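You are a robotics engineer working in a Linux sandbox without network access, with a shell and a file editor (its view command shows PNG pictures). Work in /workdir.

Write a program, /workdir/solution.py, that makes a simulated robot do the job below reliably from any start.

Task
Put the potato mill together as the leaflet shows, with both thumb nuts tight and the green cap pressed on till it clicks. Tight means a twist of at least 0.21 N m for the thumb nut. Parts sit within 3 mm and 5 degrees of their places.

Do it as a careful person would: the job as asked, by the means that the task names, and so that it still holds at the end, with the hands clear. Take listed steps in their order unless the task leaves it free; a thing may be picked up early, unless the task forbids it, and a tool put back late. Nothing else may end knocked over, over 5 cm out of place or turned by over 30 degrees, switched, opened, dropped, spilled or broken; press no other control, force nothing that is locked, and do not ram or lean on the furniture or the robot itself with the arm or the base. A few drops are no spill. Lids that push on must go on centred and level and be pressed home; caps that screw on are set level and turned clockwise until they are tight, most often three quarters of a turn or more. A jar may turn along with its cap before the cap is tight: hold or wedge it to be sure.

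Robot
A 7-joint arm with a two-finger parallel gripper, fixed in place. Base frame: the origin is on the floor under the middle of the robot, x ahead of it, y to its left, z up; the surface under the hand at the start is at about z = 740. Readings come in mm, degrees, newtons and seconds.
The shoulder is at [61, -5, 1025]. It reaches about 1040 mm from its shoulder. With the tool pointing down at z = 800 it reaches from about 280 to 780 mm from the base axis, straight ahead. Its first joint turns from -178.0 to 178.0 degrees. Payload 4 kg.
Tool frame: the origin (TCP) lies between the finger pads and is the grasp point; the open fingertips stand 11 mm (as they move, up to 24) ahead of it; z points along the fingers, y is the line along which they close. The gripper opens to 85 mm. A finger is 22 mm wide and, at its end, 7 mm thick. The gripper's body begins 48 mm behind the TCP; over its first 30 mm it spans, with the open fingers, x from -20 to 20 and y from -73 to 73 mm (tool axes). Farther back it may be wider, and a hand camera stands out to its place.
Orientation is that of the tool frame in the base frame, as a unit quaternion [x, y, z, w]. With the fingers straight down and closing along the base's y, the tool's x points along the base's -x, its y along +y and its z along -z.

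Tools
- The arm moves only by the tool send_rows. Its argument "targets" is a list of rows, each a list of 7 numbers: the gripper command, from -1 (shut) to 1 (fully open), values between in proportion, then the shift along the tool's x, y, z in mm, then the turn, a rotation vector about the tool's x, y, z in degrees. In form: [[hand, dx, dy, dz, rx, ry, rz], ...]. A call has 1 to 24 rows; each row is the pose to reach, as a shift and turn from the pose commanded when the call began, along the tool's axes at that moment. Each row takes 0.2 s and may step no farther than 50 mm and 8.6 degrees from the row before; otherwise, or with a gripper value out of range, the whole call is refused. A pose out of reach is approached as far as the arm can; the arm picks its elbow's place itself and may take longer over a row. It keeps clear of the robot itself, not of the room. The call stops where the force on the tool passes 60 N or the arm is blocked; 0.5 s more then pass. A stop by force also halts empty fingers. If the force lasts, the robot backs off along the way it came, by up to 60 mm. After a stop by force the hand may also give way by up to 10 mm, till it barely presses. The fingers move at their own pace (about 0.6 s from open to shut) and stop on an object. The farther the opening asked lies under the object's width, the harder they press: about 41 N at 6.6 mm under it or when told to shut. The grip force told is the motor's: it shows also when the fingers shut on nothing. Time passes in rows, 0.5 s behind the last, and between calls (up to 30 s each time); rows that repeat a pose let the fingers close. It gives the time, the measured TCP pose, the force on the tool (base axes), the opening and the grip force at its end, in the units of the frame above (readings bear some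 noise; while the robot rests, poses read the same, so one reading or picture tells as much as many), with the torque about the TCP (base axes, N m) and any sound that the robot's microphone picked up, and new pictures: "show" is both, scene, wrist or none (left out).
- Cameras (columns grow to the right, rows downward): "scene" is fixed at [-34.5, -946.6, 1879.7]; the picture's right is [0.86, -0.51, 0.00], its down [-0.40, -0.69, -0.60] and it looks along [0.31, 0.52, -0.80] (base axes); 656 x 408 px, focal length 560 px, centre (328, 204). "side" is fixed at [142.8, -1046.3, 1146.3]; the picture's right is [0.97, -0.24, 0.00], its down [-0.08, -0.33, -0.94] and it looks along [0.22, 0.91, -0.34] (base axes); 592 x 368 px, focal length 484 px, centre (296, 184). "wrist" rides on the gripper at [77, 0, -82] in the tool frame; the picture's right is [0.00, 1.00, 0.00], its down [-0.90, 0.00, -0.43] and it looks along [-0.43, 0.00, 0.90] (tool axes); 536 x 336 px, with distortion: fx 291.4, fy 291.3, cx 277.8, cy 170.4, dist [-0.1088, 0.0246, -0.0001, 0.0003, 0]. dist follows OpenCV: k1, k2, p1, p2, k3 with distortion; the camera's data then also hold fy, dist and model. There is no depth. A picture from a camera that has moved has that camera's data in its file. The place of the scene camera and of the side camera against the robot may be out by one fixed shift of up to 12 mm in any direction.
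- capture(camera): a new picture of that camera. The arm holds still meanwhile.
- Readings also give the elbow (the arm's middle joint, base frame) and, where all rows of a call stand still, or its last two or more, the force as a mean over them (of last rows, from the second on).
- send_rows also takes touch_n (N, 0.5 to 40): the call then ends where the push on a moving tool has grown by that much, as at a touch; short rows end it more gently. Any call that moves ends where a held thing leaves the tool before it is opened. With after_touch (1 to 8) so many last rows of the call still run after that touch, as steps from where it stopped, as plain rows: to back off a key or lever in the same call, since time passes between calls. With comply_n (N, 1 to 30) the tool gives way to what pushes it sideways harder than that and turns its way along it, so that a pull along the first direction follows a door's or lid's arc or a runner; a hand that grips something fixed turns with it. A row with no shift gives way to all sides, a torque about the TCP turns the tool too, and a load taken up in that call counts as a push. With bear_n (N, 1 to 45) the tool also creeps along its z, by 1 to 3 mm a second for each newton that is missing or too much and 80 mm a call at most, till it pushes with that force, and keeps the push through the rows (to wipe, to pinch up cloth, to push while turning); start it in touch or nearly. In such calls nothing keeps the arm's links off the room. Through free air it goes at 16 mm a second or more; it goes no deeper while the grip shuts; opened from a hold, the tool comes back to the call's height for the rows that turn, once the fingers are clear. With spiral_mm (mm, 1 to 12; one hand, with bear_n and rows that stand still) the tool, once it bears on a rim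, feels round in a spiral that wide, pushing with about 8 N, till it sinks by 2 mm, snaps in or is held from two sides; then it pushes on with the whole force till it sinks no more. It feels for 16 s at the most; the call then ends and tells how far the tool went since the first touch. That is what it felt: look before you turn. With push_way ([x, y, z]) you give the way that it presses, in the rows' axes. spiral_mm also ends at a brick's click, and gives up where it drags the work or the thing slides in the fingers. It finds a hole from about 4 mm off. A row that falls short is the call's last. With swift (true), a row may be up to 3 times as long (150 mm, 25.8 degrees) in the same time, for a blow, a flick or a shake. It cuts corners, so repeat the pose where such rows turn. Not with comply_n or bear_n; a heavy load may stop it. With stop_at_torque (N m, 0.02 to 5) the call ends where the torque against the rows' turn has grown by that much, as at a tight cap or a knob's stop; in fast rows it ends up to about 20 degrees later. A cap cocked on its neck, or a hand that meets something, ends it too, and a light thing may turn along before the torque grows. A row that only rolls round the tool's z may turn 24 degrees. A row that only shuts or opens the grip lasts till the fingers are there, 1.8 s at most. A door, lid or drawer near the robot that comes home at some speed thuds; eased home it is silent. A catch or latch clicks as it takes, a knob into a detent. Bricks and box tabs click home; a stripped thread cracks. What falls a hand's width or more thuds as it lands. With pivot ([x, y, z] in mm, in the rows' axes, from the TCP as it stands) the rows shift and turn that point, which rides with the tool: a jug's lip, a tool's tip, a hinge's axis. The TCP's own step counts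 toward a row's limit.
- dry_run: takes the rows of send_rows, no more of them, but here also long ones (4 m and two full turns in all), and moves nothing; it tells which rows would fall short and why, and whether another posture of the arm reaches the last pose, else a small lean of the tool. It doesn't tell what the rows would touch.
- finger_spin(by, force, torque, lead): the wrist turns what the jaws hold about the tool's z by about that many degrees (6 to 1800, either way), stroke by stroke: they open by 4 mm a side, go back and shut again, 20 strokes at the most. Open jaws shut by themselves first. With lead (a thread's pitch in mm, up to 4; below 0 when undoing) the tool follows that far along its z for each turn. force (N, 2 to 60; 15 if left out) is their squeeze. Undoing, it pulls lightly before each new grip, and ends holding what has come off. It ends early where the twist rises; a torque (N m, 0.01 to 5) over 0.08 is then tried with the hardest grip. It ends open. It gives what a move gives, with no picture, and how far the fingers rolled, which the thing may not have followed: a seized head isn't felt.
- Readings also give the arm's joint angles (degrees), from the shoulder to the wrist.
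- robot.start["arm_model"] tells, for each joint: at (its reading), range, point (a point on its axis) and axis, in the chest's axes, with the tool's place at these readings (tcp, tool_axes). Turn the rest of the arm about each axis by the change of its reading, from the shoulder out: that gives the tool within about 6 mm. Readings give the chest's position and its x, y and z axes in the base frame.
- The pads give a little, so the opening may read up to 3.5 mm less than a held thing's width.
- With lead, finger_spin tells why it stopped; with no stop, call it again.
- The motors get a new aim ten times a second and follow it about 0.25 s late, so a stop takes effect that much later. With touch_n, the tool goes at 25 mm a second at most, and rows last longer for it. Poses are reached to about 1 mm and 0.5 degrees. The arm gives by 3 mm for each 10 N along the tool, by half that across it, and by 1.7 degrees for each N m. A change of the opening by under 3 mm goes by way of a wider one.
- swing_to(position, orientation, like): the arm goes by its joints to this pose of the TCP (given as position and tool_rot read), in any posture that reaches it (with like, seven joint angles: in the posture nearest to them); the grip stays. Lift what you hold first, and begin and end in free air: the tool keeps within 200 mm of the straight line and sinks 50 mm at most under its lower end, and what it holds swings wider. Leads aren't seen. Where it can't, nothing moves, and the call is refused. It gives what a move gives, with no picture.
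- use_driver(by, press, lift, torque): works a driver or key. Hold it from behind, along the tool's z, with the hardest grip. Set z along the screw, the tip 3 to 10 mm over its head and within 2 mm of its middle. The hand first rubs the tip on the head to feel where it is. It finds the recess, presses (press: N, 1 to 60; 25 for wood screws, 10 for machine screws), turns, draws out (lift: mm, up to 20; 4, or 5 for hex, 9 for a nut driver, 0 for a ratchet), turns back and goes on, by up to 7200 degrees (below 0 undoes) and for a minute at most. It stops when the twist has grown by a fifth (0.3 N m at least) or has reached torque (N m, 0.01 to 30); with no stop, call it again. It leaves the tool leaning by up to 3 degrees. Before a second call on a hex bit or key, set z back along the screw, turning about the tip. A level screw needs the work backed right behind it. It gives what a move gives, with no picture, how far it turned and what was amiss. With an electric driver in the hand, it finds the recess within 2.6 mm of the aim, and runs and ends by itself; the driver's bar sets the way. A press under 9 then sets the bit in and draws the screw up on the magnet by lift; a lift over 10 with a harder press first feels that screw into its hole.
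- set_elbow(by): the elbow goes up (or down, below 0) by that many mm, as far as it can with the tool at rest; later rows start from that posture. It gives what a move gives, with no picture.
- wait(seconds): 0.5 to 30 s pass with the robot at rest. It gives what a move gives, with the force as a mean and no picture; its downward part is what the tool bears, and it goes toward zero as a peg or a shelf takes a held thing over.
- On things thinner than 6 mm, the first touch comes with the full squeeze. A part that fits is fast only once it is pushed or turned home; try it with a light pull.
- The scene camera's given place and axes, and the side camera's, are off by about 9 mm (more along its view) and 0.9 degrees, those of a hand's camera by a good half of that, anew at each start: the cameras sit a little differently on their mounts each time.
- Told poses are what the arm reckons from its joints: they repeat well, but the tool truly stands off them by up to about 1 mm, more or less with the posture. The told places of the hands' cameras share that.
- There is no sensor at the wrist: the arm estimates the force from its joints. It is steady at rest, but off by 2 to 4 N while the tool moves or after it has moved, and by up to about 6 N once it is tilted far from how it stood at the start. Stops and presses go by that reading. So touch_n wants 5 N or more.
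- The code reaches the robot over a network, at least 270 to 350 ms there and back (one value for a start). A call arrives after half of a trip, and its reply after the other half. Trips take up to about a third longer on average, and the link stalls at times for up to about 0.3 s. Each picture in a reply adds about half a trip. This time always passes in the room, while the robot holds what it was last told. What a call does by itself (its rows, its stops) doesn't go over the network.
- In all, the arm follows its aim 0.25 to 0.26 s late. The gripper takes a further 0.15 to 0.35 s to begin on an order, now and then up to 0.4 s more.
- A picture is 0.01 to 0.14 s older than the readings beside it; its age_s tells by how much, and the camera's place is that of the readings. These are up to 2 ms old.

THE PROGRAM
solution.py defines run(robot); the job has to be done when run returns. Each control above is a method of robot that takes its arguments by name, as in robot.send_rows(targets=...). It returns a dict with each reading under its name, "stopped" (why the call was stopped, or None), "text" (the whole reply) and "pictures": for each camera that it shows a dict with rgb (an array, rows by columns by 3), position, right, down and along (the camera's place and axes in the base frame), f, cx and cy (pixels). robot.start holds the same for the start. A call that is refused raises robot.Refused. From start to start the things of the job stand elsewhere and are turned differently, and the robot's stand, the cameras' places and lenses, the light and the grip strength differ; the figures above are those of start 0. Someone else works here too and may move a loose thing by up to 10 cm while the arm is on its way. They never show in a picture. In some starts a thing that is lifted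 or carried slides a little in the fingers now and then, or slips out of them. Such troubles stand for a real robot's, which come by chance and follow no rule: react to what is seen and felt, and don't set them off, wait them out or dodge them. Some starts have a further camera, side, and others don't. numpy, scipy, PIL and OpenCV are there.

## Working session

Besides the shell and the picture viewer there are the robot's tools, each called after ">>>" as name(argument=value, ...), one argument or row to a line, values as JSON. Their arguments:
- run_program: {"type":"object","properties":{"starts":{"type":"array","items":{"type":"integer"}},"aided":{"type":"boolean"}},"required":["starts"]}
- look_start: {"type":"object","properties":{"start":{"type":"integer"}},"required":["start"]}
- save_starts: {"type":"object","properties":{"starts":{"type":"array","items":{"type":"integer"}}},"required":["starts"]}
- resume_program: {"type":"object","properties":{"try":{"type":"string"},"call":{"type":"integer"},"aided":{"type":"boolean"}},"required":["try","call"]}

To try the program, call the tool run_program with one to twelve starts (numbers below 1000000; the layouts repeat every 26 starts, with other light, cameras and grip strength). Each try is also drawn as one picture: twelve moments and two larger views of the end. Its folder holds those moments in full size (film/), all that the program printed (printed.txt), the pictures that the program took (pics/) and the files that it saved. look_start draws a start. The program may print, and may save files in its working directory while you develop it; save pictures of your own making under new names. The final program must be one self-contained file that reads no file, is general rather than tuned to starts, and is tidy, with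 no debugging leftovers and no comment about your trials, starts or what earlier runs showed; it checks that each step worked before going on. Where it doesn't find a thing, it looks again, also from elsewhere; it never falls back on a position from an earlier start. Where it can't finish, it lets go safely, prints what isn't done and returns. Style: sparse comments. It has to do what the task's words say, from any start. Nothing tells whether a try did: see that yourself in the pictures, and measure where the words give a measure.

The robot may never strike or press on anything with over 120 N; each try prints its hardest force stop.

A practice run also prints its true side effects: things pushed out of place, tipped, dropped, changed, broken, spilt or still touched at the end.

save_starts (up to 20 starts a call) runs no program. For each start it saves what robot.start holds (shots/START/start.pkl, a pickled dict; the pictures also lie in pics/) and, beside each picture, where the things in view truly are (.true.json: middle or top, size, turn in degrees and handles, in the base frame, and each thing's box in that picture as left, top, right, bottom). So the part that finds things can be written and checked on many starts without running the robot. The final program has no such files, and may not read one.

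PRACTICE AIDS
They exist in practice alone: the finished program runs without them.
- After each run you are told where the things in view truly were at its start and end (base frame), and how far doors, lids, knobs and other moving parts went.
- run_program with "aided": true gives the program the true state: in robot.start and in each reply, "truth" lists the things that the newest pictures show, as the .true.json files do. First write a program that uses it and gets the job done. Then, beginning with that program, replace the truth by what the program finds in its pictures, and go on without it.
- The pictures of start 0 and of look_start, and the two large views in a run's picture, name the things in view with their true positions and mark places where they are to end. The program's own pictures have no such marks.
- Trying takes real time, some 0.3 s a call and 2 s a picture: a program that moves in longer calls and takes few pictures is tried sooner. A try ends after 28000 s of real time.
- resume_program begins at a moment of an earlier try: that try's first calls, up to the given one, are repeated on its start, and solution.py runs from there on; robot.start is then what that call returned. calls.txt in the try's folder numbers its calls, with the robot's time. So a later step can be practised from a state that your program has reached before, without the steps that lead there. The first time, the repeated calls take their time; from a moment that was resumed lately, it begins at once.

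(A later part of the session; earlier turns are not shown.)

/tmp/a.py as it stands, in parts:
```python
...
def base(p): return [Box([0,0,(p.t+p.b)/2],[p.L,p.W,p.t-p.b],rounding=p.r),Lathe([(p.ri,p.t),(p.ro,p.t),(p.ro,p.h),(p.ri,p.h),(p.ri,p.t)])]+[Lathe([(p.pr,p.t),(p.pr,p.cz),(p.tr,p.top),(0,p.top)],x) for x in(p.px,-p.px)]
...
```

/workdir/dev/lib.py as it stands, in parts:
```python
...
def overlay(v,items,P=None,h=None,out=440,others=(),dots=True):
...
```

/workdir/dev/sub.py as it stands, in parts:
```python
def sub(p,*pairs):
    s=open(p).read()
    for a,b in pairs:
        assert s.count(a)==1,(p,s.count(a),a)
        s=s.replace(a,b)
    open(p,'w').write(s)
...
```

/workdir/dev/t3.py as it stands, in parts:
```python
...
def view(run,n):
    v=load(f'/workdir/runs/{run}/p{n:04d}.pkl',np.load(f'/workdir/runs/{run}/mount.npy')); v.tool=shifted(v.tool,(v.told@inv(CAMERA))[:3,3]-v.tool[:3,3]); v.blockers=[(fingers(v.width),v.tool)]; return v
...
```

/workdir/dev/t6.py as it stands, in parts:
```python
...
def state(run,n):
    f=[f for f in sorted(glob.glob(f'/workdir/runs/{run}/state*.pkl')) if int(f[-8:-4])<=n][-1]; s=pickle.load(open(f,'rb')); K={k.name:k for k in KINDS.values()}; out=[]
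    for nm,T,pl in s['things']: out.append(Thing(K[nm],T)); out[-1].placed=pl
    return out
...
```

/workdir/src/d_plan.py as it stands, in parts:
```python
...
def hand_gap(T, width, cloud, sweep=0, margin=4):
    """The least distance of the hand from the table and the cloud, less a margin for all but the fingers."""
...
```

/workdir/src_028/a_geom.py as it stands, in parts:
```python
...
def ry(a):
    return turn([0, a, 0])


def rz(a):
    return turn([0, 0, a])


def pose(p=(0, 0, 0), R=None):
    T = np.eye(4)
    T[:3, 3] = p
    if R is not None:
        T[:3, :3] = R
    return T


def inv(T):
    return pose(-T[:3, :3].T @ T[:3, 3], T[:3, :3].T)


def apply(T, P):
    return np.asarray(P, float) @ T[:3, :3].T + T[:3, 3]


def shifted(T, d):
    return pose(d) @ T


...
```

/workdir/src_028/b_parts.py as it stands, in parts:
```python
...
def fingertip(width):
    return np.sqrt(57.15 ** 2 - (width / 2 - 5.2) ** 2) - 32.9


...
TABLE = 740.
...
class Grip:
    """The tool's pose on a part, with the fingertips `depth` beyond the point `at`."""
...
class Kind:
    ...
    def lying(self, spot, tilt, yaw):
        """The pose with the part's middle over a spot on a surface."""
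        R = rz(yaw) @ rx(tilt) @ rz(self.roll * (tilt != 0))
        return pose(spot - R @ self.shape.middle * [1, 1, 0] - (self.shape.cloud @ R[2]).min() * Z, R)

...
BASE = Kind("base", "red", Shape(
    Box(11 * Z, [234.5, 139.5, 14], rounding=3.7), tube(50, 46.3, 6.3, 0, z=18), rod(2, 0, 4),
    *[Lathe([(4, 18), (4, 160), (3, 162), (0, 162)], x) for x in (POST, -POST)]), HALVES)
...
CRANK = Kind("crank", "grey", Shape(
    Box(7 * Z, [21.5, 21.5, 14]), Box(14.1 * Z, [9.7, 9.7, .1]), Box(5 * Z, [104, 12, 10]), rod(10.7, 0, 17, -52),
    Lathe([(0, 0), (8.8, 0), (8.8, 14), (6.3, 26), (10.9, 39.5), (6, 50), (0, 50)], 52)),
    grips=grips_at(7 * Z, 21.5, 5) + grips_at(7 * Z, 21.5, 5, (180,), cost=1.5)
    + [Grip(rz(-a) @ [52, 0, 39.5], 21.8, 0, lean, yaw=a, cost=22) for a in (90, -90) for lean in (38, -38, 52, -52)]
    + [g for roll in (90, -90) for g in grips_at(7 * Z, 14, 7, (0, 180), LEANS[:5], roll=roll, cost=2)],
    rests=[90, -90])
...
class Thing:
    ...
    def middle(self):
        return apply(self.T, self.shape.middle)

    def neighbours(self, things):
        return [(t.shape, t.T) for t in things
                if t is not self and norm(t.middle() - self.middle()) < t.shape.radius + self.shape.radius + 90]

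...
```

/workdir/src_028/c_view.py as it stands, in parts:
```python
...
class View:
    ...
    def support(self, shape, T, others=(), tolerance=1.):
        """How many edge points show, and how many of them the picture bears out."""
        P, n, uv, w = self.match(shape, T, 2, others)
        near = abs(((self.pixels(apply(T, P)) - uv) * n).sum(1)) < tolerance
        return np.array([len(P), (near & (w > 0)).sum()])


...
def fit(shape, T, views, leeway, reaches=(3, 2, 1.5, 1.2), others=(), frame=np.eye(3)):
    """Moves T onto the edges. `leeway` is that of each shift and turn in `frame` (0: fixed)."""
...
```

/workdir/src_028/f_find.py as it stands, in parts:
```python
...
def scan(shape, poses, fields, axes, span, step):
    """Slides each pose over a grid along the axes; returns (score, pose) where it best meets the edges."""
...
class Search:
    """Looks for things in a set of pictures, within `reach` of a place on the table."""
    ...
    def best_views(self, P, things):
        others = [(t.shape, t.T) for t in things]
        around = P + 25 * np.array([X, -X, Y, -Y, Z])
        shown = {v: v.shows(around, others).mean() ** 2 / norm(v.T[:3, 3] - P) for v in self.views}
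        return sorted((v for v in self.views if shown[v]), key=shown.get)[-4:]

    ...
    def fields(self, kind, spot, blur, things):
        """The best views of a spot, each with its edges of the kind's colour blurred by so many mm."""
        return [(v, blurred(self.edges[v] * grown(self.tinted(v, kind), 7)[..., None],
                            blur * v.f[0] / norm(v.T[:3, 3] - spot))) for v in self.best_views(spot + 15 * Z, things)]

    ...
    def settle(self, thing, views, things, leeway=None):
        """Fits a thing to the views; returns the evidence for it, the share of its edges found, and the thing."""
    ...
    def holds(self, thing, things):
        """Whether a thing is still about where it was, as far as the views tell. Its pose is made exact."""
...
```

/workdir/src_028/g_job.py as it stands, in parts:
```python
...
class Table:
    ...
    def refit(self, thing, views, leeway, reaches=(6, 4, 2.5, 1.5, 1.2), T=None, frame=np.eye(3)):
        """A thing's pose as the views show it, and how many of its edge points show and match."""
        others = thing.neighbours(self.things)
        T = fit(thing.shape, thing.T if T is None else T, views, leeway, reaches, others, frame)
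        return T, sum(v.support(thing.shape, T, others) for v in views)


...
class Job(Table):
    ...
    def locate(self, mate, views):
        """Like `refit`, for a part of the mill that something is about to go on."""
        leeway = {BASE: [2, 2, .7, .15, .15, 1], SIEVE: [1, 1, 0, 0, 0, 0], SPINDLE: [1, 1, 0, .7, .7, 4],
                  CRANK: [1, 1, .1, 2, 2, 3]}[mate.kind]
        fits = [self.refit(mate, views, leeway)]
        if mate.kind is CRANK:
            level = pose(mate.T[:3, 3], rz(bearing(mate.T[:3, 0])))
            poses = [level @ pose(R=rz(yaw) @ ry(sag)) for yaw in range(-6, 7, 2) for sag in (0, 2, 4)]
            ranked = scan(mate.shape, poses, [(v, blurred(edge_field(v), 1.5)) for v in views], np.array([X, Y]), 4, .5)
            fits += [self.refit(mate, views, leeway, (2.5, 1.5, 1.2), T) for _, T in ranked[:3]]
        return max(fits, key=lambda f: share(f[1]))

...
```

```bash
cd /workdir; cat src/f_find.py; sed -n '/^def fit/,/^def /p' src/c_view.py; cat dev/t16.py dev/t3.py
```

```text
# ---------------------------------------------------------------- finding things

def share(counts):
    return counts[1] / (counts[0] + 5)


def blurred(image, sigma):
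    return cv2.GaussianBlur(np.float32(image), (0, 0), sigma)


def grown(mask, size):
    return cv2.dilate(np.float32(mask), np.ones((size, size)))


def edge_field(view):
    """Each pixel's edge direction as a double-angle vector, of length near 1 on a clear edge."""
    root = np.sqrt(view.rgb + 8)
    gx, gy = cv2.Sobel(root, -1, 1, 0), cv2.Sobel(root, -1, 0, 1)
    power = (gx * gx + gy * gy).sum(2)
    field = np.dstack([(gx * gx - gy * gy).sum(2), 2 * (gx * gy).sum(2)])
    return field / (power + 1.5 + 8 * np.median(power))[..., None]


def scan(shape, poses, fields, axes, span, step):
    """Slides each pose over a grid along the axes; returns (score, pose) where it best meets the edges."""
    ticks = np.arange(-(span // step), span // step + 1) * step
    grid = np.array(list(itertools.product(ticks, repeat=len(axes))))
    found = []
    for T in poses:
        score = np.zeros(len(grid))
        for view, field in fields:
            P, n = view.outline(shape, T, spacing=np.clip(shape.radius / 10, 3, 8))
            P = apply(T, P)
            slopes = np.stack([(view.pixels(P + a) - view.pixels(P - a)).ravel() / 2 for a in axes])
            seen = view.sample(field, view.pixels(P) + (grid @ slopes).reshape(len(grid), -1, 2))
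            score += seen[..., 0] @ (n[:, 0] ** 2 - n[:, 1] ** 2) + seen[..., 1] @ (2 * n.prod(1)) - .1 * len(P)
        found.append((score.max(), shifted(T, grid[score.argmax()] @ axes)))
    return sorted(found, key=lambda f: -f[0])


def footprint(thing, ground, margin):
    ij = ((thing.cloud() - ground[0, 0]) / 3).round().astype(int)[:, :2]
    ij = ij[((ij >= 0) & (ij < len(ground))).all(1)]
    mask = np.zeros(ground.shape[:2])
    mask[ij[:, 1], ij[:, 0]] = 1
    return grown(mask, margin) > 0


def clash(a, b):
    """Whether two things would be in one place. The sieve's holes look like the edges of any grey part."""
    if b.kind is LEAFLET:
        x, y, z = apply(inv(b.T), a.cloud()).T
        return ((abs(x) < 210) & (y > .55 * z - 95)).mean() > .08
    if b.kind is SIEVE and a.kind.tint == "grey" and not b.placed:
        return norm((a.middle() - b.middle())[:2]) < 48
    return norm(a.middle() - b.middle()) < 16 and not (b.kind is HOPPER and b.placed)


class Search:
    """Looks for things in a set of pictures, within `reach` of a place on the table."""

    def __init__(self, views, place, reach):
        self.views, self.place, self.reach = views, np.r_[place[:2], TABLE], reach
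        logs = {v: np.log(blurred(v.rgb, .6) + 4) @ np.float32([[0, 1, 0], [1, -1, 1], [0, 0, -1]]) for v in views}
        lit = {v: np.median(c[c[..., 0] > np.percentile(c[..., 0], 65)], 0) for v, c in logs.items()}
        white = np.median(list(lit.values()) or [np.zeros(3)], 0)
        self.colours = {v: np.moveaxis(c - [lit[v][0], *white[1:]], 2, 0) for v, c in logs.items()}
        self.edges, self.found = {v: edge_field(v) for v in views}, []

    def tinted(self, view, kind):
        return TINTS[kind.tint](*self.colours[view])

    def seeds(self, kind, things, deck=None, rim=None):
        """Spots on the table or a deck, the likeliest first, where the views agree on a patch of the kind's colour,
        or on a rim of the given radius and height."""
        centre, reach = self.place, min(self.reach, 420) if kind is LEAFLET else self.reach
        if deck:
            centre, reach = deck.middle() * [1, 1, 0] + (deck.cloud()[:, 2].min() + DECKS[deck.kind]) * Z, 180
        ticks = np.arange(-max(reach, 180), max(reach, 180), 3.)
        ground = centre + np.dstack([*np.meshgrid(ticks, ticks), np.zeros([len(ticks)] * 2)])
        total, weight = np.zeros((2, *ground.shape[:2]))
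        for view in self.views:
            mask, sharp = self.tinted(view, kind), norm(self.edges[view], axis=2) > .5
            if kind is LEAFLET:
                mask = blurred(sharp, 12) > .25
            elif kind.tint == "grey":
                mask = mask * grown(sharp, 3)
            uv = view.pixels(ground + (rim[1] if rim else 120 if kind is LEAFLET else min(kind.height / 2, 15)) * Z)
            seen = view.inside(uv) * view.sample(view.clear(), uv)
            total += seen * np.sqrt(view.sample(blurred(mask, 1), uv))
            weight += seen
        agreed = (total / (weight + .5)) ** 2
        for t in things:
            if t.kind is LEAFLET:
                P = apply(inv(t.T), ground)
                agreed[(P[..., 1] > -95) & (abs(P[..., 0]) < 215) | (P[..., 1] > 70)] = 0
            elif t.kind.tint == kind.tint or t.shape.radius < 40 or kind is LEAFLET:
                agreed[footprint(t, ground, 3)] = 0
        size = np.sqrt(np.ptp(kind.shape.cloud, axis=0)[:2].prod()) / 8
        blobs = blurred(agreed, size) - blurred(agreed, 2.5 * size)
        if rim:
            ring = np.exp(-(np.hypot(*np.mgrid[-26:27, -26:27]) - rim[0] / 3) ** 2 / 2)
            blobs = cv2.filter2D(np.sqrt(agreed), -1, ring / ring.sum()) - blurred(np.sqrt(agreed), 3 * size)
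        peaks = (blobs == ndimage.maximum_filter(blobs, int(3 * size))) & (blobs > .012)
        peaks &= (norm(ground - self.place, axis=2) < self.reach + 30) & (norm(ground[..., :2], axis=2) > 150)
        if deck:
            peaks &= footprint(deck, ground, 9)
        return ground[peaks][np.argsort(-blobs[peaks])]

    def best_views(self, P, things):
        others = [(t.shape, t.T) for t in things]
        around = P + 25 * np.array([X, -X, Y, -Y, Z])
        shown = {v: v.shows(around, others).mean() ** 2 / norm(v.T[:3, 3] - P) for v in self.views}
        return sorted((v for v in self.views if shown[v]), key=shown.get)[-4:]

    def judge(self, thing, views, things):
        """Edge points in view, and those of them that lie on an edge of the thing's colour.

        Against the sieve's holes, a grey part's edges count for little.
        """
        counts = np.zeros(2)
        holes = [(t.shape, t.T) for t in things if t.kind is SIEVE and t.placed and thing.kind in (SPINDLE, CRANK)]
        for view in views:
            P, n, uv, w = view.match(thing.shape, thing.T, 2, thing.neighbours(things))
            P = apply(thing.T, P)
            met = (abs(((view.pixels(P) - uv) * n).sum(1)) < 1.1) & (w > 0)
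            worth = np.where(view.shows(2 * P - view.T[:3, 3], holes), 1, .15) if holes else np.ones(len(P))
            counts += worth.sum(), worth @ (met * view.sample(grown(self.tinted(view, thing.kind), 7), uv))
        return counts

    def fields(self, kind, spot, blur, things):
        """The best views of a spot, each with its edges of the kind's colour blurred by so many mm."""
        return [(v, blurred(self.edges[v] * grown(self.tinted(v, kind), 7)[..., None],
                            blur * v.f[0] / norm(v.T[:3, 3] - spot))) for v in self.best_views(spot + 15 * Z, things)]

    def candidate(self, kind, seed, things):
        radius, plane = kind.shape.radius, np.array([X, Y])
        step = np.clip(radius / 20, 2, 6)
        fields, found = self.fields(kind, seed, .7 * step, things), [(-np.inf, 0, Thing(kind, pose()))]
        for tilt in kind.rests if fields else ():
            poses = [kind.lying(seed, tilt, yaw) for yaw in kind.yaws(tilt, 100 * step / radius)]
            poses = [T for T in poses if kind is not LEAFLET or T[:3, 1] @ seed > 0]
            T = scan(kind.shape, poses, fields, plane, 12 + .6 * radius, step)[0][1]
            for fine in (3, 1.5) if radius > 110 else ():
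                fields = self.fields(kind, T[:3, 3], .7 * fine, things) or fields
                poses = [T @ pose(R=rz(a * fine / 2.5 + flip)) for a in range(-6, 7) for flip in (0, 180)[:1 + (kind is STAND)]]
                T = scan(kind.shape, poses, fields, plane, 10 * fine, fine)[0][1]
            found.append(self.settle(Thing(kind, T), [f[0] for f in fields], things))
        return max(found, key=lambda f: f[0])

    def askew(self, guess, things):
        """Like `candidate`, for a part near a guess that may have come to rest against other things."""
        kind, T, middle = guess.kind, guess.T, pose(guess.shape.middle)
        fine = np.clip(kind.shape.radius / 25, 1.3, 2.5)
        for most, swing, step in ((3.2, 13, 1.8 * fine), (1.5, 10, 1.4 * fine), (1.5, 5, fine)):
            fields = self.fields(kind, (T @ middle)[:3, 3], .7 * step, things)
            if len(fields) < 2:
                return -np.inf, 0, guess
            turns = [v for v in itertools.product(range(-3, 4), range(-3, 4), [0] if kind.turns is ROUND else [-1, 0, 1])
                     if norm(v[:2]) < most]
            poses = [T @ middle @ pose(R=turn(swing * np.array(v))) @ inv(middle) for v in turns]
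            T = scan(kind.shape, poses, fields, np.eye(3), 5 * step, step)[0][1]
        views, leeway = [f[0] for f in fields], [3, 3, 3, 4, 4, 4]
        found = [self.settle(Thing(kind, T), views, things, leeway)]
        if kind in (CAP, NUT):
            over = found[0][2].T @ middle @ pose(R=rx(180)) @ inv(middle)
            found += [self.settle(Thing(kind, shifted(over, h * over[:3, 2])), views, things, leeway) for h in (-3, 0, 3)]
        evidence, support, thing = max(found, key=lambda f: f[0])
        return .85 * evidence if thing.cloud()[:, 2].min() > TABLE - 1.6 * fine else -np.inf, support - .06, thing

    def perched(self, kind, seat, rise, things):
        """Like `candidate`, for a part that has dropped on to what it goes on, at any turn and height."""
        poses = [shifted(seat @ pose(R=rz(a)), h * Z) for a in kind.yaws(0, 4) for h in np.arange(2, rise + 6, 9)]
        fields = self.fields(kind, seat[:3, 3] + rise * Z, 1.5, things)
        if len(fields) < 2:
            return -np.inf, 0, None
        thing = Thing(kind, scan(kind.shape, poses, fields, Z[None], 4.5, 1.5)[0][1])
        level = self.settle(thing, [f[0] for f in fields], things, [2, 2, 2, 2, 2, 3])
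        return max(level, self.askew(Thing(kind, shifted(seat, 4 * Z)), things), key=lambda f: f[0])

    def tumbled(self, kind, centre, things):
        """Candidates for a long part that lies across the hopper."""
        fields = self.fields(kind, centre, 3, things)
        poses = [pose(centre, rz(a) @ rx(tilt) @ rz(b)) @ pose(-kind.shape.middle) for a in range(0, 360, 15)
                 for tilt, b in (itertools.product((60, 80, 100), range(0, 180, 30)) if kind is SPINDLE else
                                 itertools.product(range(0, 360, 30), (0,)))]
        ranked = scan(kind.shape, poses, fields, np.eye(3), 20, 5) if len(fields) > 1 else []
        return [self.askew(Thing(kind, T), things) for _, T in ranked[:3]]

    def settle(self, thing, views, things, leeway=None):
        """Fits a thing to the views; returns the evidence for it, the share of its edges found, and the thing."""
        others = thing.neighbours(things)
        thing.T = fit(thing.shape, thing.T, views, leeway or thing.leeway(5), (4, 2.5, 1.5), others)
        counts = self.judge(thing, views, things)
        if thing.kind.grips and len(views) > 1 and .4 < share(counts) < .7:
            slanted = Thing(thing.kind, fit(thing.shape, thing.T, views, [3, 3, 2, 4, 4, 4], (4, 2.5, 1.5), others))
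            better = self.judge(slanted, views, things)
            if share(better) > max(share(counts) + .15, .72):
                thing.T, counts = slanted.T, better
        favour = 1.12 if thing.kind is NUT and thing.T[2, 2] < -.9 else 1  # On its head it shows an upright nut's edges too.
        return favour * (counts[1] - .45 * counts[0]) / max(len(views), 2), share(counts), thing

    def holds(self, thing, things):
        """Whether a thing is still about where it was, as far as the views tell. Its pose is made exact."""
        views = self.best_views(thing.middle() + 10 * Z, [t for t in things if t is not thing and not t.placed])
        if len(views) < 2:
            return True
        _, support, fitted = self.settle(Thing(thing.kind, thing.T), views, things=[t for t in things if t is not thing])
        if support > .6:
            thing.T = fitted.T
        return support > .45

    def find(self, wanted, things, least, fallen=False, guess=None):
        """Adds to `things` those of the wanted kinds that show with at least that much evidence.

        A guess from other pictures is more readily believed."""
        decks = [t for t in things if t.kind in DECKS and t.upright()
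                 and norm((t.middle() - self.place)[:2]) < self.reach + t.shape.radius]
        seeds = [(kind, self.seeds(kind, things, deck)) for kind in dict.fromkeys(wanted)
                 for deck in [None] + [d for d in decks if kind.shape.radius < 70 and d.kind.tint != kind.tint]]
        seeds += [(kind, self.seeds(kind, things, rim=RIMS[kind])[:2]) for kind in wanted if kind in RIMS]
        views = guess and self.best_views(guess.middle() + 10 * Z, things)
        found = [self.settle(Thing(guess.kind, guess.T), views, things), self.askew(guess, things)] if views else []
        hoppers = [t.middle() for t in things if t.kind is HOPPER and t.placed and fallen and not guess]
        for rank in range(10):
            if rank == 3:
                found += [f for kind in {SPINDLE, CRANK} & set(wanted) for p in hoppers for f in self.tumbled(kind, p, things)]
            fresh = [self.candidate(kind, spots[rank], things) for kind, spots in seeds if rank < len(spots)]
            found += fresh + [self.askew(f[2], things) for f in fresh if fallen and rank < 4 and .25 < f[1] < .8]
            missing, chosen = list(wanted), []
            for evidence, support, thing in sorted(found, key=lambda f: -f[0]):
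                apart = not any(clash(thing, t) for t in things + [c[1] for c in chosen])
                expected = not thing.kind.grips or guess and norm(guess.middle() - thing.middle()) < 15
                floor = .5 if expected else .6 - min(.07, evidence / 500)
                if thing.kind in missing and evidence > least and support > floor and apart:
                    missing.remove(thing.kind)
                    chosen.append((support, thing))
            if not missing and rank >= len(wanted) - 1 and min(c[0] for c in chosen) > .8 - .025 * rank:
                break
        self.found += found
        things += [c[1] for c in chosen]
        return missing

    def leads(self, kind, things):
        """Where a kind came closest to being found."""
        leads = []
        for evidence, _, thing in sorted(self.found, key=lambda f: -f[0]):
            if thing.kind is kind and evidence > 1 and not any(clash(thing, t) for t in things + leads):
                leads.append(thing)
        return leads
def fit(shape, T, views, leeway, reaches=(3, 2, 1.5, 1.2), others=(), frame=np.eye(3)):
    """Moves T onto the edges. `leeway` is that of each shift and turn in `frame` (0: fixed)."""
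    leeway = np.array(leeway, float)
    axes = np.kron(np.eye(2), frame)[:, leeway > 0]
    x = np.zeros(axes.shape[1])
    for reach in reaches:
        seen = [(v, *v.match(shape, nudged(T, axes @ x), reach, others)) for v in views]

        def misfit(x):
            M = nudged(T, axes @ x)
            return np.hstack([((v.pixels(apply(M, P)) - uv) * n).sum(1) for v, P, n, uv, _ in seen])

        x = descend(misfit, x, np.hstack([s[4] for s in seen]), leeway[leeway > 0], .4 * reach)
    return nudged(T, axes @ x)


def calibrate(views, things, mount, reaches):
from t6 import *
def around(run,ns,P,out='/tmp/a.png',h=60,size=260,cols=6,items=()):
    ims=[];lab=[]
    for n in ns:
        try: v=view(run,n)
        except Exception: continue
        if v.inside(v.pixels(np.array(P,float))): ims.append(overlay(v,items,P,h,size)); lab.append(str(n))
    mont(ims,out,cols,1,lab)
def judged(S,thing,views,things,h=32,out=380):
    ims=[]
    for v in views:
        P,n,uv,w=v.match(thing.shape,thing.T,2,thing.neighbours(things)); px=v.pixels(apply(thing.T,P))
        near=abs(((px-uv)*n).sum(1))<1.1; tint=v.sample(grown(S.tinted(v,thing.kind),7),uv)
        im=overlay(v,[],thing.middle(),h,out); u=v.pixels(thing.middle()); s=out/2/h
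        for p,a,b,c in zip(px,near,w,tint):
            q=(p-u)*s+out/2; cv2.circle(im,(int(q[0]),int(q[1])),2,(0,0,255) if b==0 else (255,0,0) if not a else (0,255,255) if c<.5 else (0,200,0),-1)
        ims.append(im)
    return ims
from data import *
def view(run,n):
    v=load(f'/workdir/runs/{run}/p{n:04d}.pkl',np.load(f'/workdir/runs/{run}/mount.npy')); v.tool=shifted(v.tool,(v.told@inv(CAMERA))[:3,3]-v.tool[:3,3]); v.blockers=[(fingers(v.width),v.tool)]; return v
if __name__=='__main__':
  ims=[]
  for n in (170,173):
    v=view('013_start2',n); tr=[t for t in v.truth if 'spindle' in t['name']][0]; print(tr, v.tool.round(2))
    y=v.tool[:3,1]; c=np.array(tr['centre'])-[2,-1.3,0]
    for a in (0,7,-7):
        R=turn(a*y)@rz(tr['yaw']); T=pose(c-R@[0,0,47.5],R)
        T2=fit(SPINDLE.shape,T,[v],[2,2,2,1,1,1],(3,2,1.2)); print(a,share(v.support(SPINDLE.shape,T2)),angle(T2[:3,2],Z),(T2-T)[:3,3].round(1))
        ims.append(overlay(v,[(SPINDLE.shape,T2)],c,70,400))
  cv2.imwrite('/tmp/a.png',np.vstack([np.hstack(ims[:3]),np.hstack(ims[3:])]))
```

```bash
cd /workdir; export OMP_NUM_THREADS=1 OPENBLAS_NUM_THREADS=1; python - <<'E'
import sys; sys.path.insert(0,'dev')
from sub import sub
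sub('src/b_parts.py',('''    + [Grip(rz(-a) @ [52, 0, 39.5], 21.8, 0, lean, yaw=a, cost=22) for a in (90, -90) for lean in (38, -38, 52, -52)]
''','''    + [Grip(rz(-a) @ [52, 0, 39.5] + ry(lean) @ X * np.copysign(4, lean), 21.8, 6.5, lean, yaw=a, cost=22)
       for a in (90, -90) for lean in (38, -38, 52, -52)]
'''))
E
cat > /tmp/t.py <<'E'
exec(open('/workdir/dev/lib.py').read())
for g in CRANK.grips:
    if g.width==21.8:
        out=[]
        for tilt in (90,-90):
            T=CRANK.lying(np.array([400,0,TABLE]),tilt,0); P=T@g.T
            if P[2,2]<-.5:
                c=apply(inv(g.T),np.array([52,0,39.5])); tip=fingertip(21.8)
                out+=[tilt,c.round(1),round(tip-c[2],1),np.round([apply(P,[x,0,tip])[2]-TABLE for x in (11,-11)],1),hand_gap(P,g.open,np.zeros((1,3)))]
        print(g.lean,out, hand_gap(shifted(g.T, 2000 * Z), g.open, CRANK.shape.cloud + 2000 * Z, 60))
E
python /tmp/t.py; awk '/===== thumb nut 386/{f=1} f' runs/028_start60/log.txt | grep -E 'capture|^mate|^base|^stroke|^placed' | awk '{printf "%s ", ($1 ~ /#/)? $1 : $1" |"}'; cat dev/t6.py | head -20
```

```text
38 [90, array([ 4. ,  0. , 17.5]), np.float64(6.5), array([ 1.3, 18.6]), -9] 7.0
-38 [-90, array([-4. ,  0. , 17.5]), np.float64(6.5), array([18.6,  1.3]), np.float64(30.0)] 7.0
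52 [90, array([ 4. ,  0. , 17.5]), np.float64(6.5), array([ 1.4, 14.9]), np.float64(30.0)] 7.0
-52 [-90, array([-4. ,  0. , 17.5]), np.float64(6.5), array([14.9,  1.4]), np.float64(30.0)] 7.0
38 [-90, array([ 4. ,  0. , 17.5]), np.float64(6.5), array([ 1.3, 18.6]), -9] 7.0
-38 [90, array([-4. ,  0. , 17.5]), np.float64(6.5), array([18.6,  1.3]), np.float64(30.0)] 7.0
52 [-90, array([ 4. ,  0. , 17.5]), np.float64(6.5), array([ 1.4, 14.9]), np.float64(30.0)] 7.0
-52 [90, array([-4. ,  0. , 17.5]), np.float64(6.5), array([14.9,  1.4]), np.float64(30.0)] 7.0
38 [90, array([ 4.,  0., 19.]), np.float64(5.0), array([ 2.2, 19.6]), -9] 3.5
-38 [-90, array([-4.,  0., 19.]), np.float64(5.0), array([19.6,  2.2]), np.float64(30.0)] 3.5
52 [90, array([ 4.,  0., 19.]), np.float64(5.0), array([ 2.6, 16.1]), np.float64(30.0)] 3.5
-52 [-90, array([-4.,  0., 19.]), np.float64(5.0), array([16.1,  2.6]), np.float64(30.0)] 3.5
38 [-90, array([ 4.,  0., 19.]), np.float64(5.0), array([ 2.2, 19.6]), -9] 3.5
-38 [90, array([-4.,  0., 19.]), np.float64(5.0), array([19.6,  2.2]), np.float64(30.0)] 3.5
52 [-90, array([ 4.,  0., 19.]), np.float64(5.0), array([ 2.6, 16.1]), np.float64(30.0)] 3.5
-52 [90, array([-4.,  0., 19.]), np.float64(5.0), array([16.1,  2.6]), np.float64(30.0)] 3.5
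#390 #400 #402 #404 base | #407 #409 #411 #413 base | #417 #425 #438 #440 #442 base | #445 #447 #449 #456 base | #460 #472 mate | #474 mate | #479 mate | #486 placed | #490 #495 #497 base | #500 #506 mate | #508 mate | #513 mate | #520 placed | stroke | #620 placed | #623 #625 #627 base | stroke | #720 placed | #723 #725 #727 base | stroke | #829 placed | #832 #834 #836 base | stroke | #929 placed | #932 #934 #936 base | from t3 import *
import time,re
def state(run,n):
    f=[f for f in sorted(glob.glob(f'/workdir/runs/{run}/state*.pkl')) if int(f[-8:-4])<=n][-1]; s=pickle.load(open(f,'rb')); K={k.name:k for k in KINDS.values()}; out=[]
    for nm,T,pl in s['things']: out.append(Thing(K[nm],T)); out[-1].placed=pl
    return out
def case(run,n,kind,k=3):
    N=[int(f[-8:-4]) for f in sorted(glob.glob(f'/workdir/runs/{run}/p*.pkl')) if int(f[-8:-4])>=n][:k]; V=[view(run,i) for i in N]
    tr=[t for v in V for t in v.truth if KINDS.get(t['name']) is kind]; things=[t for t in state(run,n) if t.kind is not kind]
    return V,tr,things
def err(t,tr):
    m=apply(t.T,t.kind.height/2*Z) if t.kind is not CRANK else t.middle(); c=min(tr,key=lambda c:norm(c['centre']-m)); return (c['centre']-m).round(0).tolist(),c['tilt'],round(angle(t.T[:3,2],Z))
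CASES=[('013_start15',82,BOWL),('013_start8',128,SIEVE),('013_start8',128,SPINDLE),('013_start8',195,SIEVE),('013_start8',195,SPINDLE),('013_start7',325,NUT),('013_start4',400,SPINDLE)]
if __name__=='__main__':
  for run,n,kind in CASES:
    V,tr,things=case(run,n,kind)
    if not tr: print(run,'unseen'); continue
    S=Search(V,np.array(tr[0]['centre'])+[20,20,0],260); t0=time.time(); S.find([kind],list(things),7); t1=time.time()
    print(run,n,kind.name,tr[0]['centre'],round(t1-t0,1))
    for e,s,t in sorted(S.found,key=lambda f:-f[0])[:5]:
```

```bash
cd /workdir; export OMP_NUM_THREADS=1 OPENBLAS_NUM_THREADS=1; cat > /tmp/t.py <<'E'
import sys; sys.path.insert(0,'/workdir/dev')
from t16 import *
run='028_start60'; things=state(run,386); base=next(t for t in things if t.kind is BASE); print(base.T[:3,3])
ims=[]
for n in (472,474,479):
    v=view(run,n); o=base.neighbours(things); T=fit(BASE.shape,base.T,[v],[2,2,.7,.15,.15,1],(6,4,2.5,1.5,1.2),o)
    print(n,v.support(BASE.shape,base.T,o),(T-base.T)[:3,3].round(1),v.support(BASE.shape,T,o))
    ims.append(overlay(v,[(BASE.shape,base.T)],None,None,800,o))
cv2.imwrite('/tmp/a.png',np.hstack(ims[:2]))
for ns in ((490,495,497),(623,625,627),(723,725,727)):
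    V=[view(run,n) for n in ns]; S=Search(V,base.middle(),260)
    for off in (0,3,5,7,10):
        ths=[Thing(t.kind,shifted(t.T,off*X*(t.placed or t.kind is BASE))) for t in things]
        for a,b in zip(ths,things): a.placed=b.placed
        b=next(t for t in ths if t.kind is BASE); rest=[t for t in ths if t is not b]
        views=S.best_views(b.middle()+10*Z,[t for t in rest if not t.placed])
        e,s,f=S.settle(Thing(BASE,b.T),views,rest); print(ns,off,len(views),round(e),round(s,2),(f.T-base.T)[:3,3].round(1))
E
python /tmp/t.py
```

```text
[180.95748227 544.25649659 739.57875023]
472 [33 12] [ 1.4 -0.9  0.2] [33 29]
474 [81 41] [ 0.5 -0.9 -0.1] [81 62]
479 [76 30] [ 0.5 -1.  -0. ] [81 55]
(490, 495, 497) 0 3 36 0.76 [ 0.9 -0.6  0. ]
(490, 495, 497) 3 3 38 0.75 [ 0.9 -0.7  0. ]
(490, 495, 497) 5 3 4 0.48 [ 4.4 -0.6  0. ]
(490, 495, 497) 7 3 3 0.47 [ 6.1 -0.6  0. ]
(490, 495, 497) 10 3 4 0.48 [ 7.4 -0.6  0. ]
(623, 625, 627) 0 3 31 0.72 [ 0.1 -0.4  0. ]
(623, 625, 627) 3 3 33 0.74 [ 0.1 -0.4  0. ]
(623, 625, 627) 5 3 6 0.5 [ 3.7 -0.4  0. ]
(623, 625, 627) 7 3 8 0.51 [ 3.8 -0.3  0. ]
(623, 625, 627) 10 3 -6 0.39 [ 8.9 -0.3  0. ]
(723, 725, 727) 0 3 31 0.72 [-0.2 -0.2  0. ]
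(723, 725, 727) 3 3 33 0.74 [-0.2 -0.2  0. ]
(723, 725, 727) 5 3 7 0.51 [ 3.5 -0.1  0. ]
(723, 725, 727) 7 3 8 0.51 [ 3.6 -0.1  0. ]
(723, 725, 727) 10 3 -11 0.35 [ 9.  -0.1  0. ]
```

View /tmp/a.png

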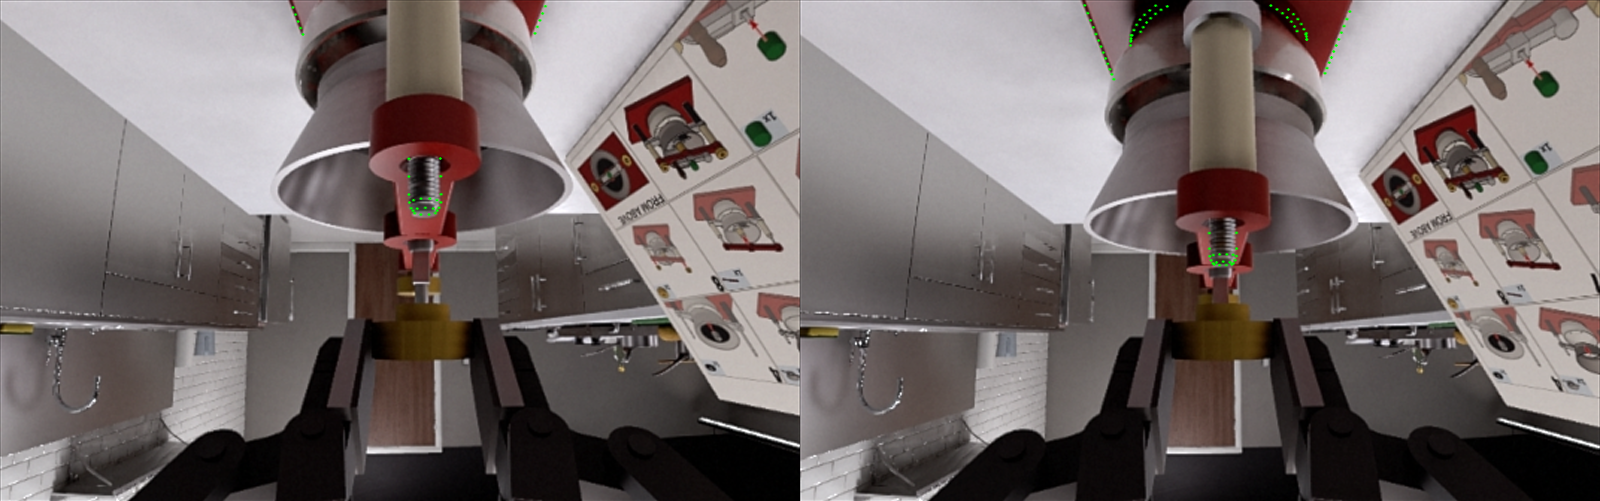

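```bash
cd /workdir; export OMP_NUM_THREADS=1 OPENBLAS_NUM_THREADS=1; python - <<'E'
import sys; sys.path.insert(0,'dev')
from sub import sub
sub('src/f_find.py',('''        _, support, fitted = self.settle(Thing(thing.kind, thing.T), views, things=[t for t in things if t is not thing])
        if support > .6:
''','''        others = [t for t in things if t is not thing]
        found = [self.settle(Thing(thing.kind, thing.T), views, others)]
        if thing.kind is BASE and found[0][1] < .68:
            poses = [thing.T @ pose(R=rz(a)) for a in range(-6, 7)]
            ranked = scan(BASE.shape, poses, self.fields(BASE, thing.middle(), 1.4, []), np.array([X, Y]), 14, 2)
            found += [self.settle(Thing(BASE, T), views, others) for _, T in ranked[:2]]
        _, support, fitted = max(found, key=lambda f: f[0])
        if support > .6:
'''))
sub('src/g_job.py',('''        fits = [self.refit(mate, views, leeway)]
''','''        if views[-1].T[2, 2] > -.55:  # A level view tells little of depth.
            leeway = np.multiply(leeway, .2)
        fits = [self.refit(mate, views, leeway)]
'''))
E
cat > /tmp/t.py <<'E'
import sys; sys.path.insert(0,'/workdir/dev')
from t16 import *
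run='028_start60'; things=state(run,386); base=next(t for t in things if t.kind is BASE); print(base.T[:3,3])
for k in (1,.2,.1):
  T=shifted(base.T,[1.13,-1.18,0]); V=[]
  for n in (472,474,479):
    V.append(view(run,n)); o=base.neighbours(things); T=fit(BASE.shape,T,V,k*np.array([2,2,.7,.15,.15,1]),(6,4,2.5,1.5,1.2),o)
    print(k,n,V[-1].T[2,2].round(2),(T-base.T)[:3,3].round(1))
for ns in ((490,495,497),(623,625,627),(723,725,727)):
    V=[view(run,n) for n in ns]; S=Search(V,base.middle(),260)
    for off,a in ((5*X,0),(7*X,2),(10*X,-3),(9*Y,4)):
        D=shifted(base.T@pose(R=rz(a)),off)@inv(base.T)
        ths=[Thing(t.kind,D@t.T if (t.placed or t.kind is BASE) else t.T) for t in things]
        for a,b in zip(ths,things): a.placed=b.placed
        b=next(t for t in ths if t.kind is BASE); t0=time.time()
        print(ns,off,S.holds(b,ths),(b.T-base.T)[:3,3].round(1),round(time.time()-t0,1))
E
python /tmp/t.py; grep -n "arm was blocked" -B6 -A2 runs/028_start60/log.txt | cut -c1-220 | head -12; for s in 55 12; do grep -v '^  #' runs/028_start$s/log.txt | sed -n '/===== bowl/,/===== hopper/p' | cut -c1-190; done
```

```text
[180.95748227 544.25649659 739.57875023]
1 472 -0.18 [ 2.1 -1.   0. ]
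1 474 -0.18 [ 2.5 -1.  -0.2]
1 479 -0.19 [ 3.8 -1.1 -0.4]
0.2 472 -0.18 [ 1.3 -0.8  0.1]
0.2 474 -0.18 [ 1.4 -0.8  0.1]
0.2 479 -0.19 [ 1.4 -0.9  0.2]
0.1 472 -0.18 [ 1.2 -1.2  0. ]
0.1 474 -0.18 [ 1.2 -1.   0. ]
0.1 479 -0.19 [ 1.1 -0.8  0. ]
(490, 495, 497) [5. 0. 0.] True [ 0.9 -0.7  0. ] 0.6
(490, 495, 497) [7. 0. 0.] True [ 0.9 -0.7 -0. ] 0.6
(490, 495, 497) [10.  0.  0.] True [ 0.8 -0.6 -0. ] 0.6
(490, 495, 497) [0. 9. 0.] True [ 0.9 -0.6  0. ] 0.6
(623, 625, 627) [5. 0. 0.] True [ 0.1 -0.4  0. ] 0.6
(623, 625, 627) [7. 0. 0.] True [ 0.1 -0.4 -0. ] 0.6
(623, 625, 627) [10.  0.  0.] True [ 0.1 -0.4 -0. ] 0.6
(623, 625, 627) [0. 9. 0.] True [-0.  9.  0.] 0.7
(723, 725, 727) [5. 0. 0.] True [-0.2 -0.2  0. ] 0.6
(723, 725, 727) [7. 0. 0.] True [-0.2 -0.2 -0. ] 0.6
(723, 725, 727) [10.  0.  0.] True [-0.2 -0.2 -0. ] 0.6
(723, 725, 727) [0. 9. 0.] True [-0.  9.  0.] 0.6
599-  #429 send_rows {'n': 4, 'to': [0.0, 0.0, 0.0, -20.0, 0.0, 0.0, 0.0]} t 1052.4 p [-96.5, 577.1, 783.6] F [0, -2, -1] w 42.8 q [94, 88, -4, 2, -20, 118, -43]  
600-  #430 send_rows {'n': 2, 'to': [0.0, -0.2, -0.3, -12.1, 0.0, 0.0, 0.0]} t 1053.5 p [-95.9, 577.5, 786.3] F [0, -2, -2] w 42.8 q [94, 88, -4, 2, -20, 118, -43]  out of reach, approached as far as the arm can: row 1 (
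601-plan [('thumb nut', -45, 22)] 0
602-  #431 send_rows {'n': 1, 'to': [0.0, 0.0, 0.0, 0.0, 0.0, 0.0, 0.0]} t 1054.7 p [-96.0, 577.4, 786.4] F [0, -2, -2] w 42.8 q [94, 88, -4, 2, -20, 118, -43]  
603-  #432 send_rows {'n': 5, 'to': [0.0, -108.4, 58.9, -55.7, 0.0, 0.0, 0.0]} t 1056.9 p [-75.7, 499.9, 895.7] F [-1, -2, -1] w 42.8 q [92, 58, -4, 50, -18, 101, -36]  
604-  #433 swing_to {} t 1067.9 p [-138.0, 503.4, 894.6] F [-1, 1, 0] w 42.8 q [97, 61, -69, 102, -84, -98, 44]  the wrist leant on something, up to 24 N
605:  #434 send_rows {'n': 4, 'to': [0.0, -64.6, -4.9, 56.0, 0.4, 0.1, -0.5]} t 1069.9 p [-126.7, 503.5, 882.3] F [0, 0, 0] w 42.8 q [95, 61, -68, 105, -83, -96, 42] stopped in row 3: the arm was blocked; the commanded p
606:TROUBLE the arm was stopped: stopped in row 3: the arm was blocked; the commanded pose is now the measured one
607-  #435 send_rows {'n': 1, 'to': [-1.0, 0.0, 0.0, 0.0, 0.0, 0.0, 0.0]} t 1071.6 p [-126.9, 503.5, 882.5] F [0, 0, 0] w 0.0 q [95, 61, -68, 105, -83, -96, 42]  hardest press of base, trunk or arm so far: 39 N | stops s
608-  #436 send_rows {'n': 2, 'to': [-1.0, 9.3, -0.1, -9.3, 0.0, 0.0, 0.0]} t 1072.8 p [-126.9, 503.5, 895.7] F [0, -1, -1] w 0.0 q [95, 59, -69, 104, -84, -96, 43]  hardest press of base, trunk or arm so far: 39 N | sto
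===== bowl 68 159
plan [('bowl', 0, 0)] 0
pick bowl lean 0.0 cost 0.11 support 0.41 moved 0.32 TRUE-est [-0.1, 2.8, 0.0] c [-82, 358, 766] yaw 165.0/-59 tilt 0/0.0
TROUBLE it is not where it was
base now [0.0, 0.0, 0.0] TRUE-est [-1.3, 1.8, 0.8] c [262, 555, 821] yaw -96.0/84 tilt 0/0.1
found bowl [48.68, 0.69] TRUE-est [-0.9, 1.6, 0.0] c [-82, 358, 766] yaw 165.0/0 tilt 0/0.0
base now [0.0, 0.0, 0.0] TRUE-est [-1.3, 1.8, 0.8] c [262, 555, 821] yaw -96.0/84 tilt 0/0.1
found bowl [32.97, 0.62] TRUE-est [-1.2, 1.5, 0.0] c [-82, 358, 766] yaw 165.0/0 tilt 0/0.0
plan [('bowl', 0, 0)] 0
pick bowl lean 0.0 cost 0.11 support 0.6 moved 0.75 TRUE-est [-1.8, 1.1, 0.0] c [-82, 358, 766] yaw 165.0/-75 tilt 0/0.0
width 5.6 3
in hand 0.39 0.53 shift [-2.56, 0.66, 0.92] turn [-0.67, -1.24, 0.51] TRUE-est [1.8, 2.0, 1.6] c [265, 553, 950] yaw 130.0/-111 tilt 0/1.6
mate [236, 225] [-0.35, 0.16, 0.18] [-0.1, -0.05, -0.14] TRUE-est [-0.9, 1.5, 0.7] c [262, 555, 821] yaw -96.0/84 tilt 0/0.0
in hand 0.55 0.57 shift [-0.17, -0.5, 0.94] turn [0.39, -0.05, 0.12] TRUE-est [1.8, 1.6, 2.4] c [264, 556, 804] yaw 130.0/-112 tilt 1/0.3
mate [225, 202] [-0.27, 0.1, -0.17] [-0.08, -0.06, -0.02] TRUE-est [-0.5, 1.3, 0.8] c [262, 555, 821] yaw -96.0/84 tilt 0/0.1
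down left -0.18 rise 8 [0.09, -0.17] [0.5, -1.5, -1.3]
placed 0.39 [1.73, 0.6, 0.0] TRUE-est [0.7, 0.8, 0.8] c [265, 555, 784] yaw 129.0/-111 tilt 0/0.1
TROUBLE it does not show in its place
base now [0.0, 0.0, 0.0] TRUE-est [-0.5, 1.3, 0.8] c [262, 555, 821] yaw -96.0/84 tilt 0/0.1
seated? [2.18, -0.69, 0.66] 0.69
perched? 51.78 0.7 TRUE-est [0.2, 1.9, 0.8] c [265, 555, 784] yaw 129.0/-112 tilt 0/0.5
plan [('bowl', 0, 0)] 0
pick bowl lean 0.0 cost 0.09 support 0.47 moved 1.03 TRUE-est [-0.6, 1.2, 0.8] c [265, 555, 784] yaw 129.0/-97 tilt 0/0.5
width 5.9 3
in hand 0.54 0.61 shift [-1.12, -0.51, 1.81] turn [-0.01, -1.09, -0.19] TRUE-est [-1.4, 1.3, 0.5] c [261, 553, 948] yaw 131.0/-96 tilt 1/1.0
mate [203, 188] [0.64, -0.23, 0.14] [-0.0, -0.01, 0.15] TRUE-est [-1.1, 1.5, 0.7] c [262, 555, 821] yaw -96.0/84 tilt 0/0.1
in hand 0.57 0.58 shift [0.01, -0.05, -0.14] turn [-0.05, 0.04, 0.08] TRUE-est [-1.7, 1.9, -0.3] c [260, 555, 803] yaw 131.0/-96 tilt 0/0.2
mate [174, 161] [0.22, -0.22, 0.48] [-0.08, -0.01, -0.06] TRUE-est [-1.3, 1.6, 0.2] c [262, 555, 821] yaw -96.0/84 tilt 0/0.2
down left 0.72 rise 8 [-0.53, 0.97] [1.1, -0.9, 0.7]
placed 0.7 [-0.67, 0.7, 0.0] TRUE-est [-1.5, 1.5, 0.2] c [261, 556, 784] yaw 131.0/-96 tilt 0/0.2
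===== hopper 145 310
===== bowl 63 151
plan [('bowl', 0, 0)] 0
pick bowl lean 0.0 cost 0.2 support 0.68 moved 0.88 TRUE-est [1.1, -0.1, 0.0] c [331, 207, 766] yaw 174.0/-135 tilt 0/0.0
width 5.6 3
in hand 0.49 0.58 shift [-1.66, 0.24, 1.25] turn [-0.41, -1.28, 0.55] TRUE-est [2.6, -2.5, 1.9] c [517, -145, 949] yaw 110.0/161 tilt 0/1.7
mate [222, 214] [0.47, 0.07, 0.26] [0.01, 0.11, 0.01] TRUE-est [1.8, -0.1, 0.8] c [518, -142, 821] yaw -3.0/177 tilt 0/0.0
in hand 0.54 0.57 shift [-0.12, -0.77, 1.45] turn [0.48, -0.1, 0.21] TRUE-est [2.7, -3.8, 3.2] c [519, -145, 804] yaw 111.0/162 tilt 2/0.6
mate [212, 200] [-0.01, 0.11, -0.11] [-0.04, 0.07, -0.02] TRUE-est [1.7, -0.3, 0.9] c [518, -142, 821] yaw -3.0/177 tilt 0/0.1
down left 0.08 rise 8 [-0.04, -0.54] [-0.2, 0.0, -2.9]
placed 0.39 [1.1, -0.05, 0.0] TRUE-est [1.7, -2.0, 0.9] c [519, -144, 784] yaw 110.0/162 tilt 0/0.1
TROUBLE it does not show in its place
base now [0.0, 0.0, 0.0] TRUE-est [1.7, -0.3, 0.9] c [518, -142, 821] yaw -3.0/177 tilt 0/0.1
seated? [0.46, -2.01, 0.56] 0.72
perched? 57.77 0.72 TRUE-est [2.3, -0.4, 0.2] c [519, -144, 784] yaw 110.0/162 tilt 0/0.5
plan [('bowl', 0, 0)] 0
pick bowl lean 0.0 cost 0.12 support 0.65 moved 0.84 TRUE-est [1.6, 0.2, 0.2] c [519, -144, 784] yaw 110.0/177 tilt 0/0.5
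width 6.0 3
in hand 0.66 0.68 shift [-0.6, -0.11, 0.01] turn [-0.53, -0.44, -0.9] TRUE-est [2.5, 0.4, 1.3] c [517, -141, 951] yaw 110.0/177 tilt 1/1.1
mate [210, 191] [-0.01, -0.34, -0.25] [-0.02, -0.02, 0.09] TRUE-est [1.8, 0.0, 1.1] c [518, -142, 821] yaw -3.0/177 tilt 0/0.0
in hand 0.63 0.68 shift [-0.55, -0.0, 0.05] turn [0.04, -0.23, -0.46] TRUE-est [2.6, 1.1, 1.5] c [518, -141, 804] yaw 110.0/177 tilt 0/0.2
mate [190, 177] [-0.15, -0.27, 0.07] [0.01, 0.05, -0.05] TRUE-est [1.8, 0.3, 1.1] c [518, -142, 821] yaw -3.0/177 tilt 0/0.1
down left 0.6 rise 8 [0.31, 0.51] [0.9, 1.2, -0.4]
placed 0.69 [0.03, -0.12, 0.0] TRUE-est [2.7, 0.2, 1.1] c [519, -142, 784] yaw 110.0/177 tilt 0/0.1
===== hopper 112 243
```

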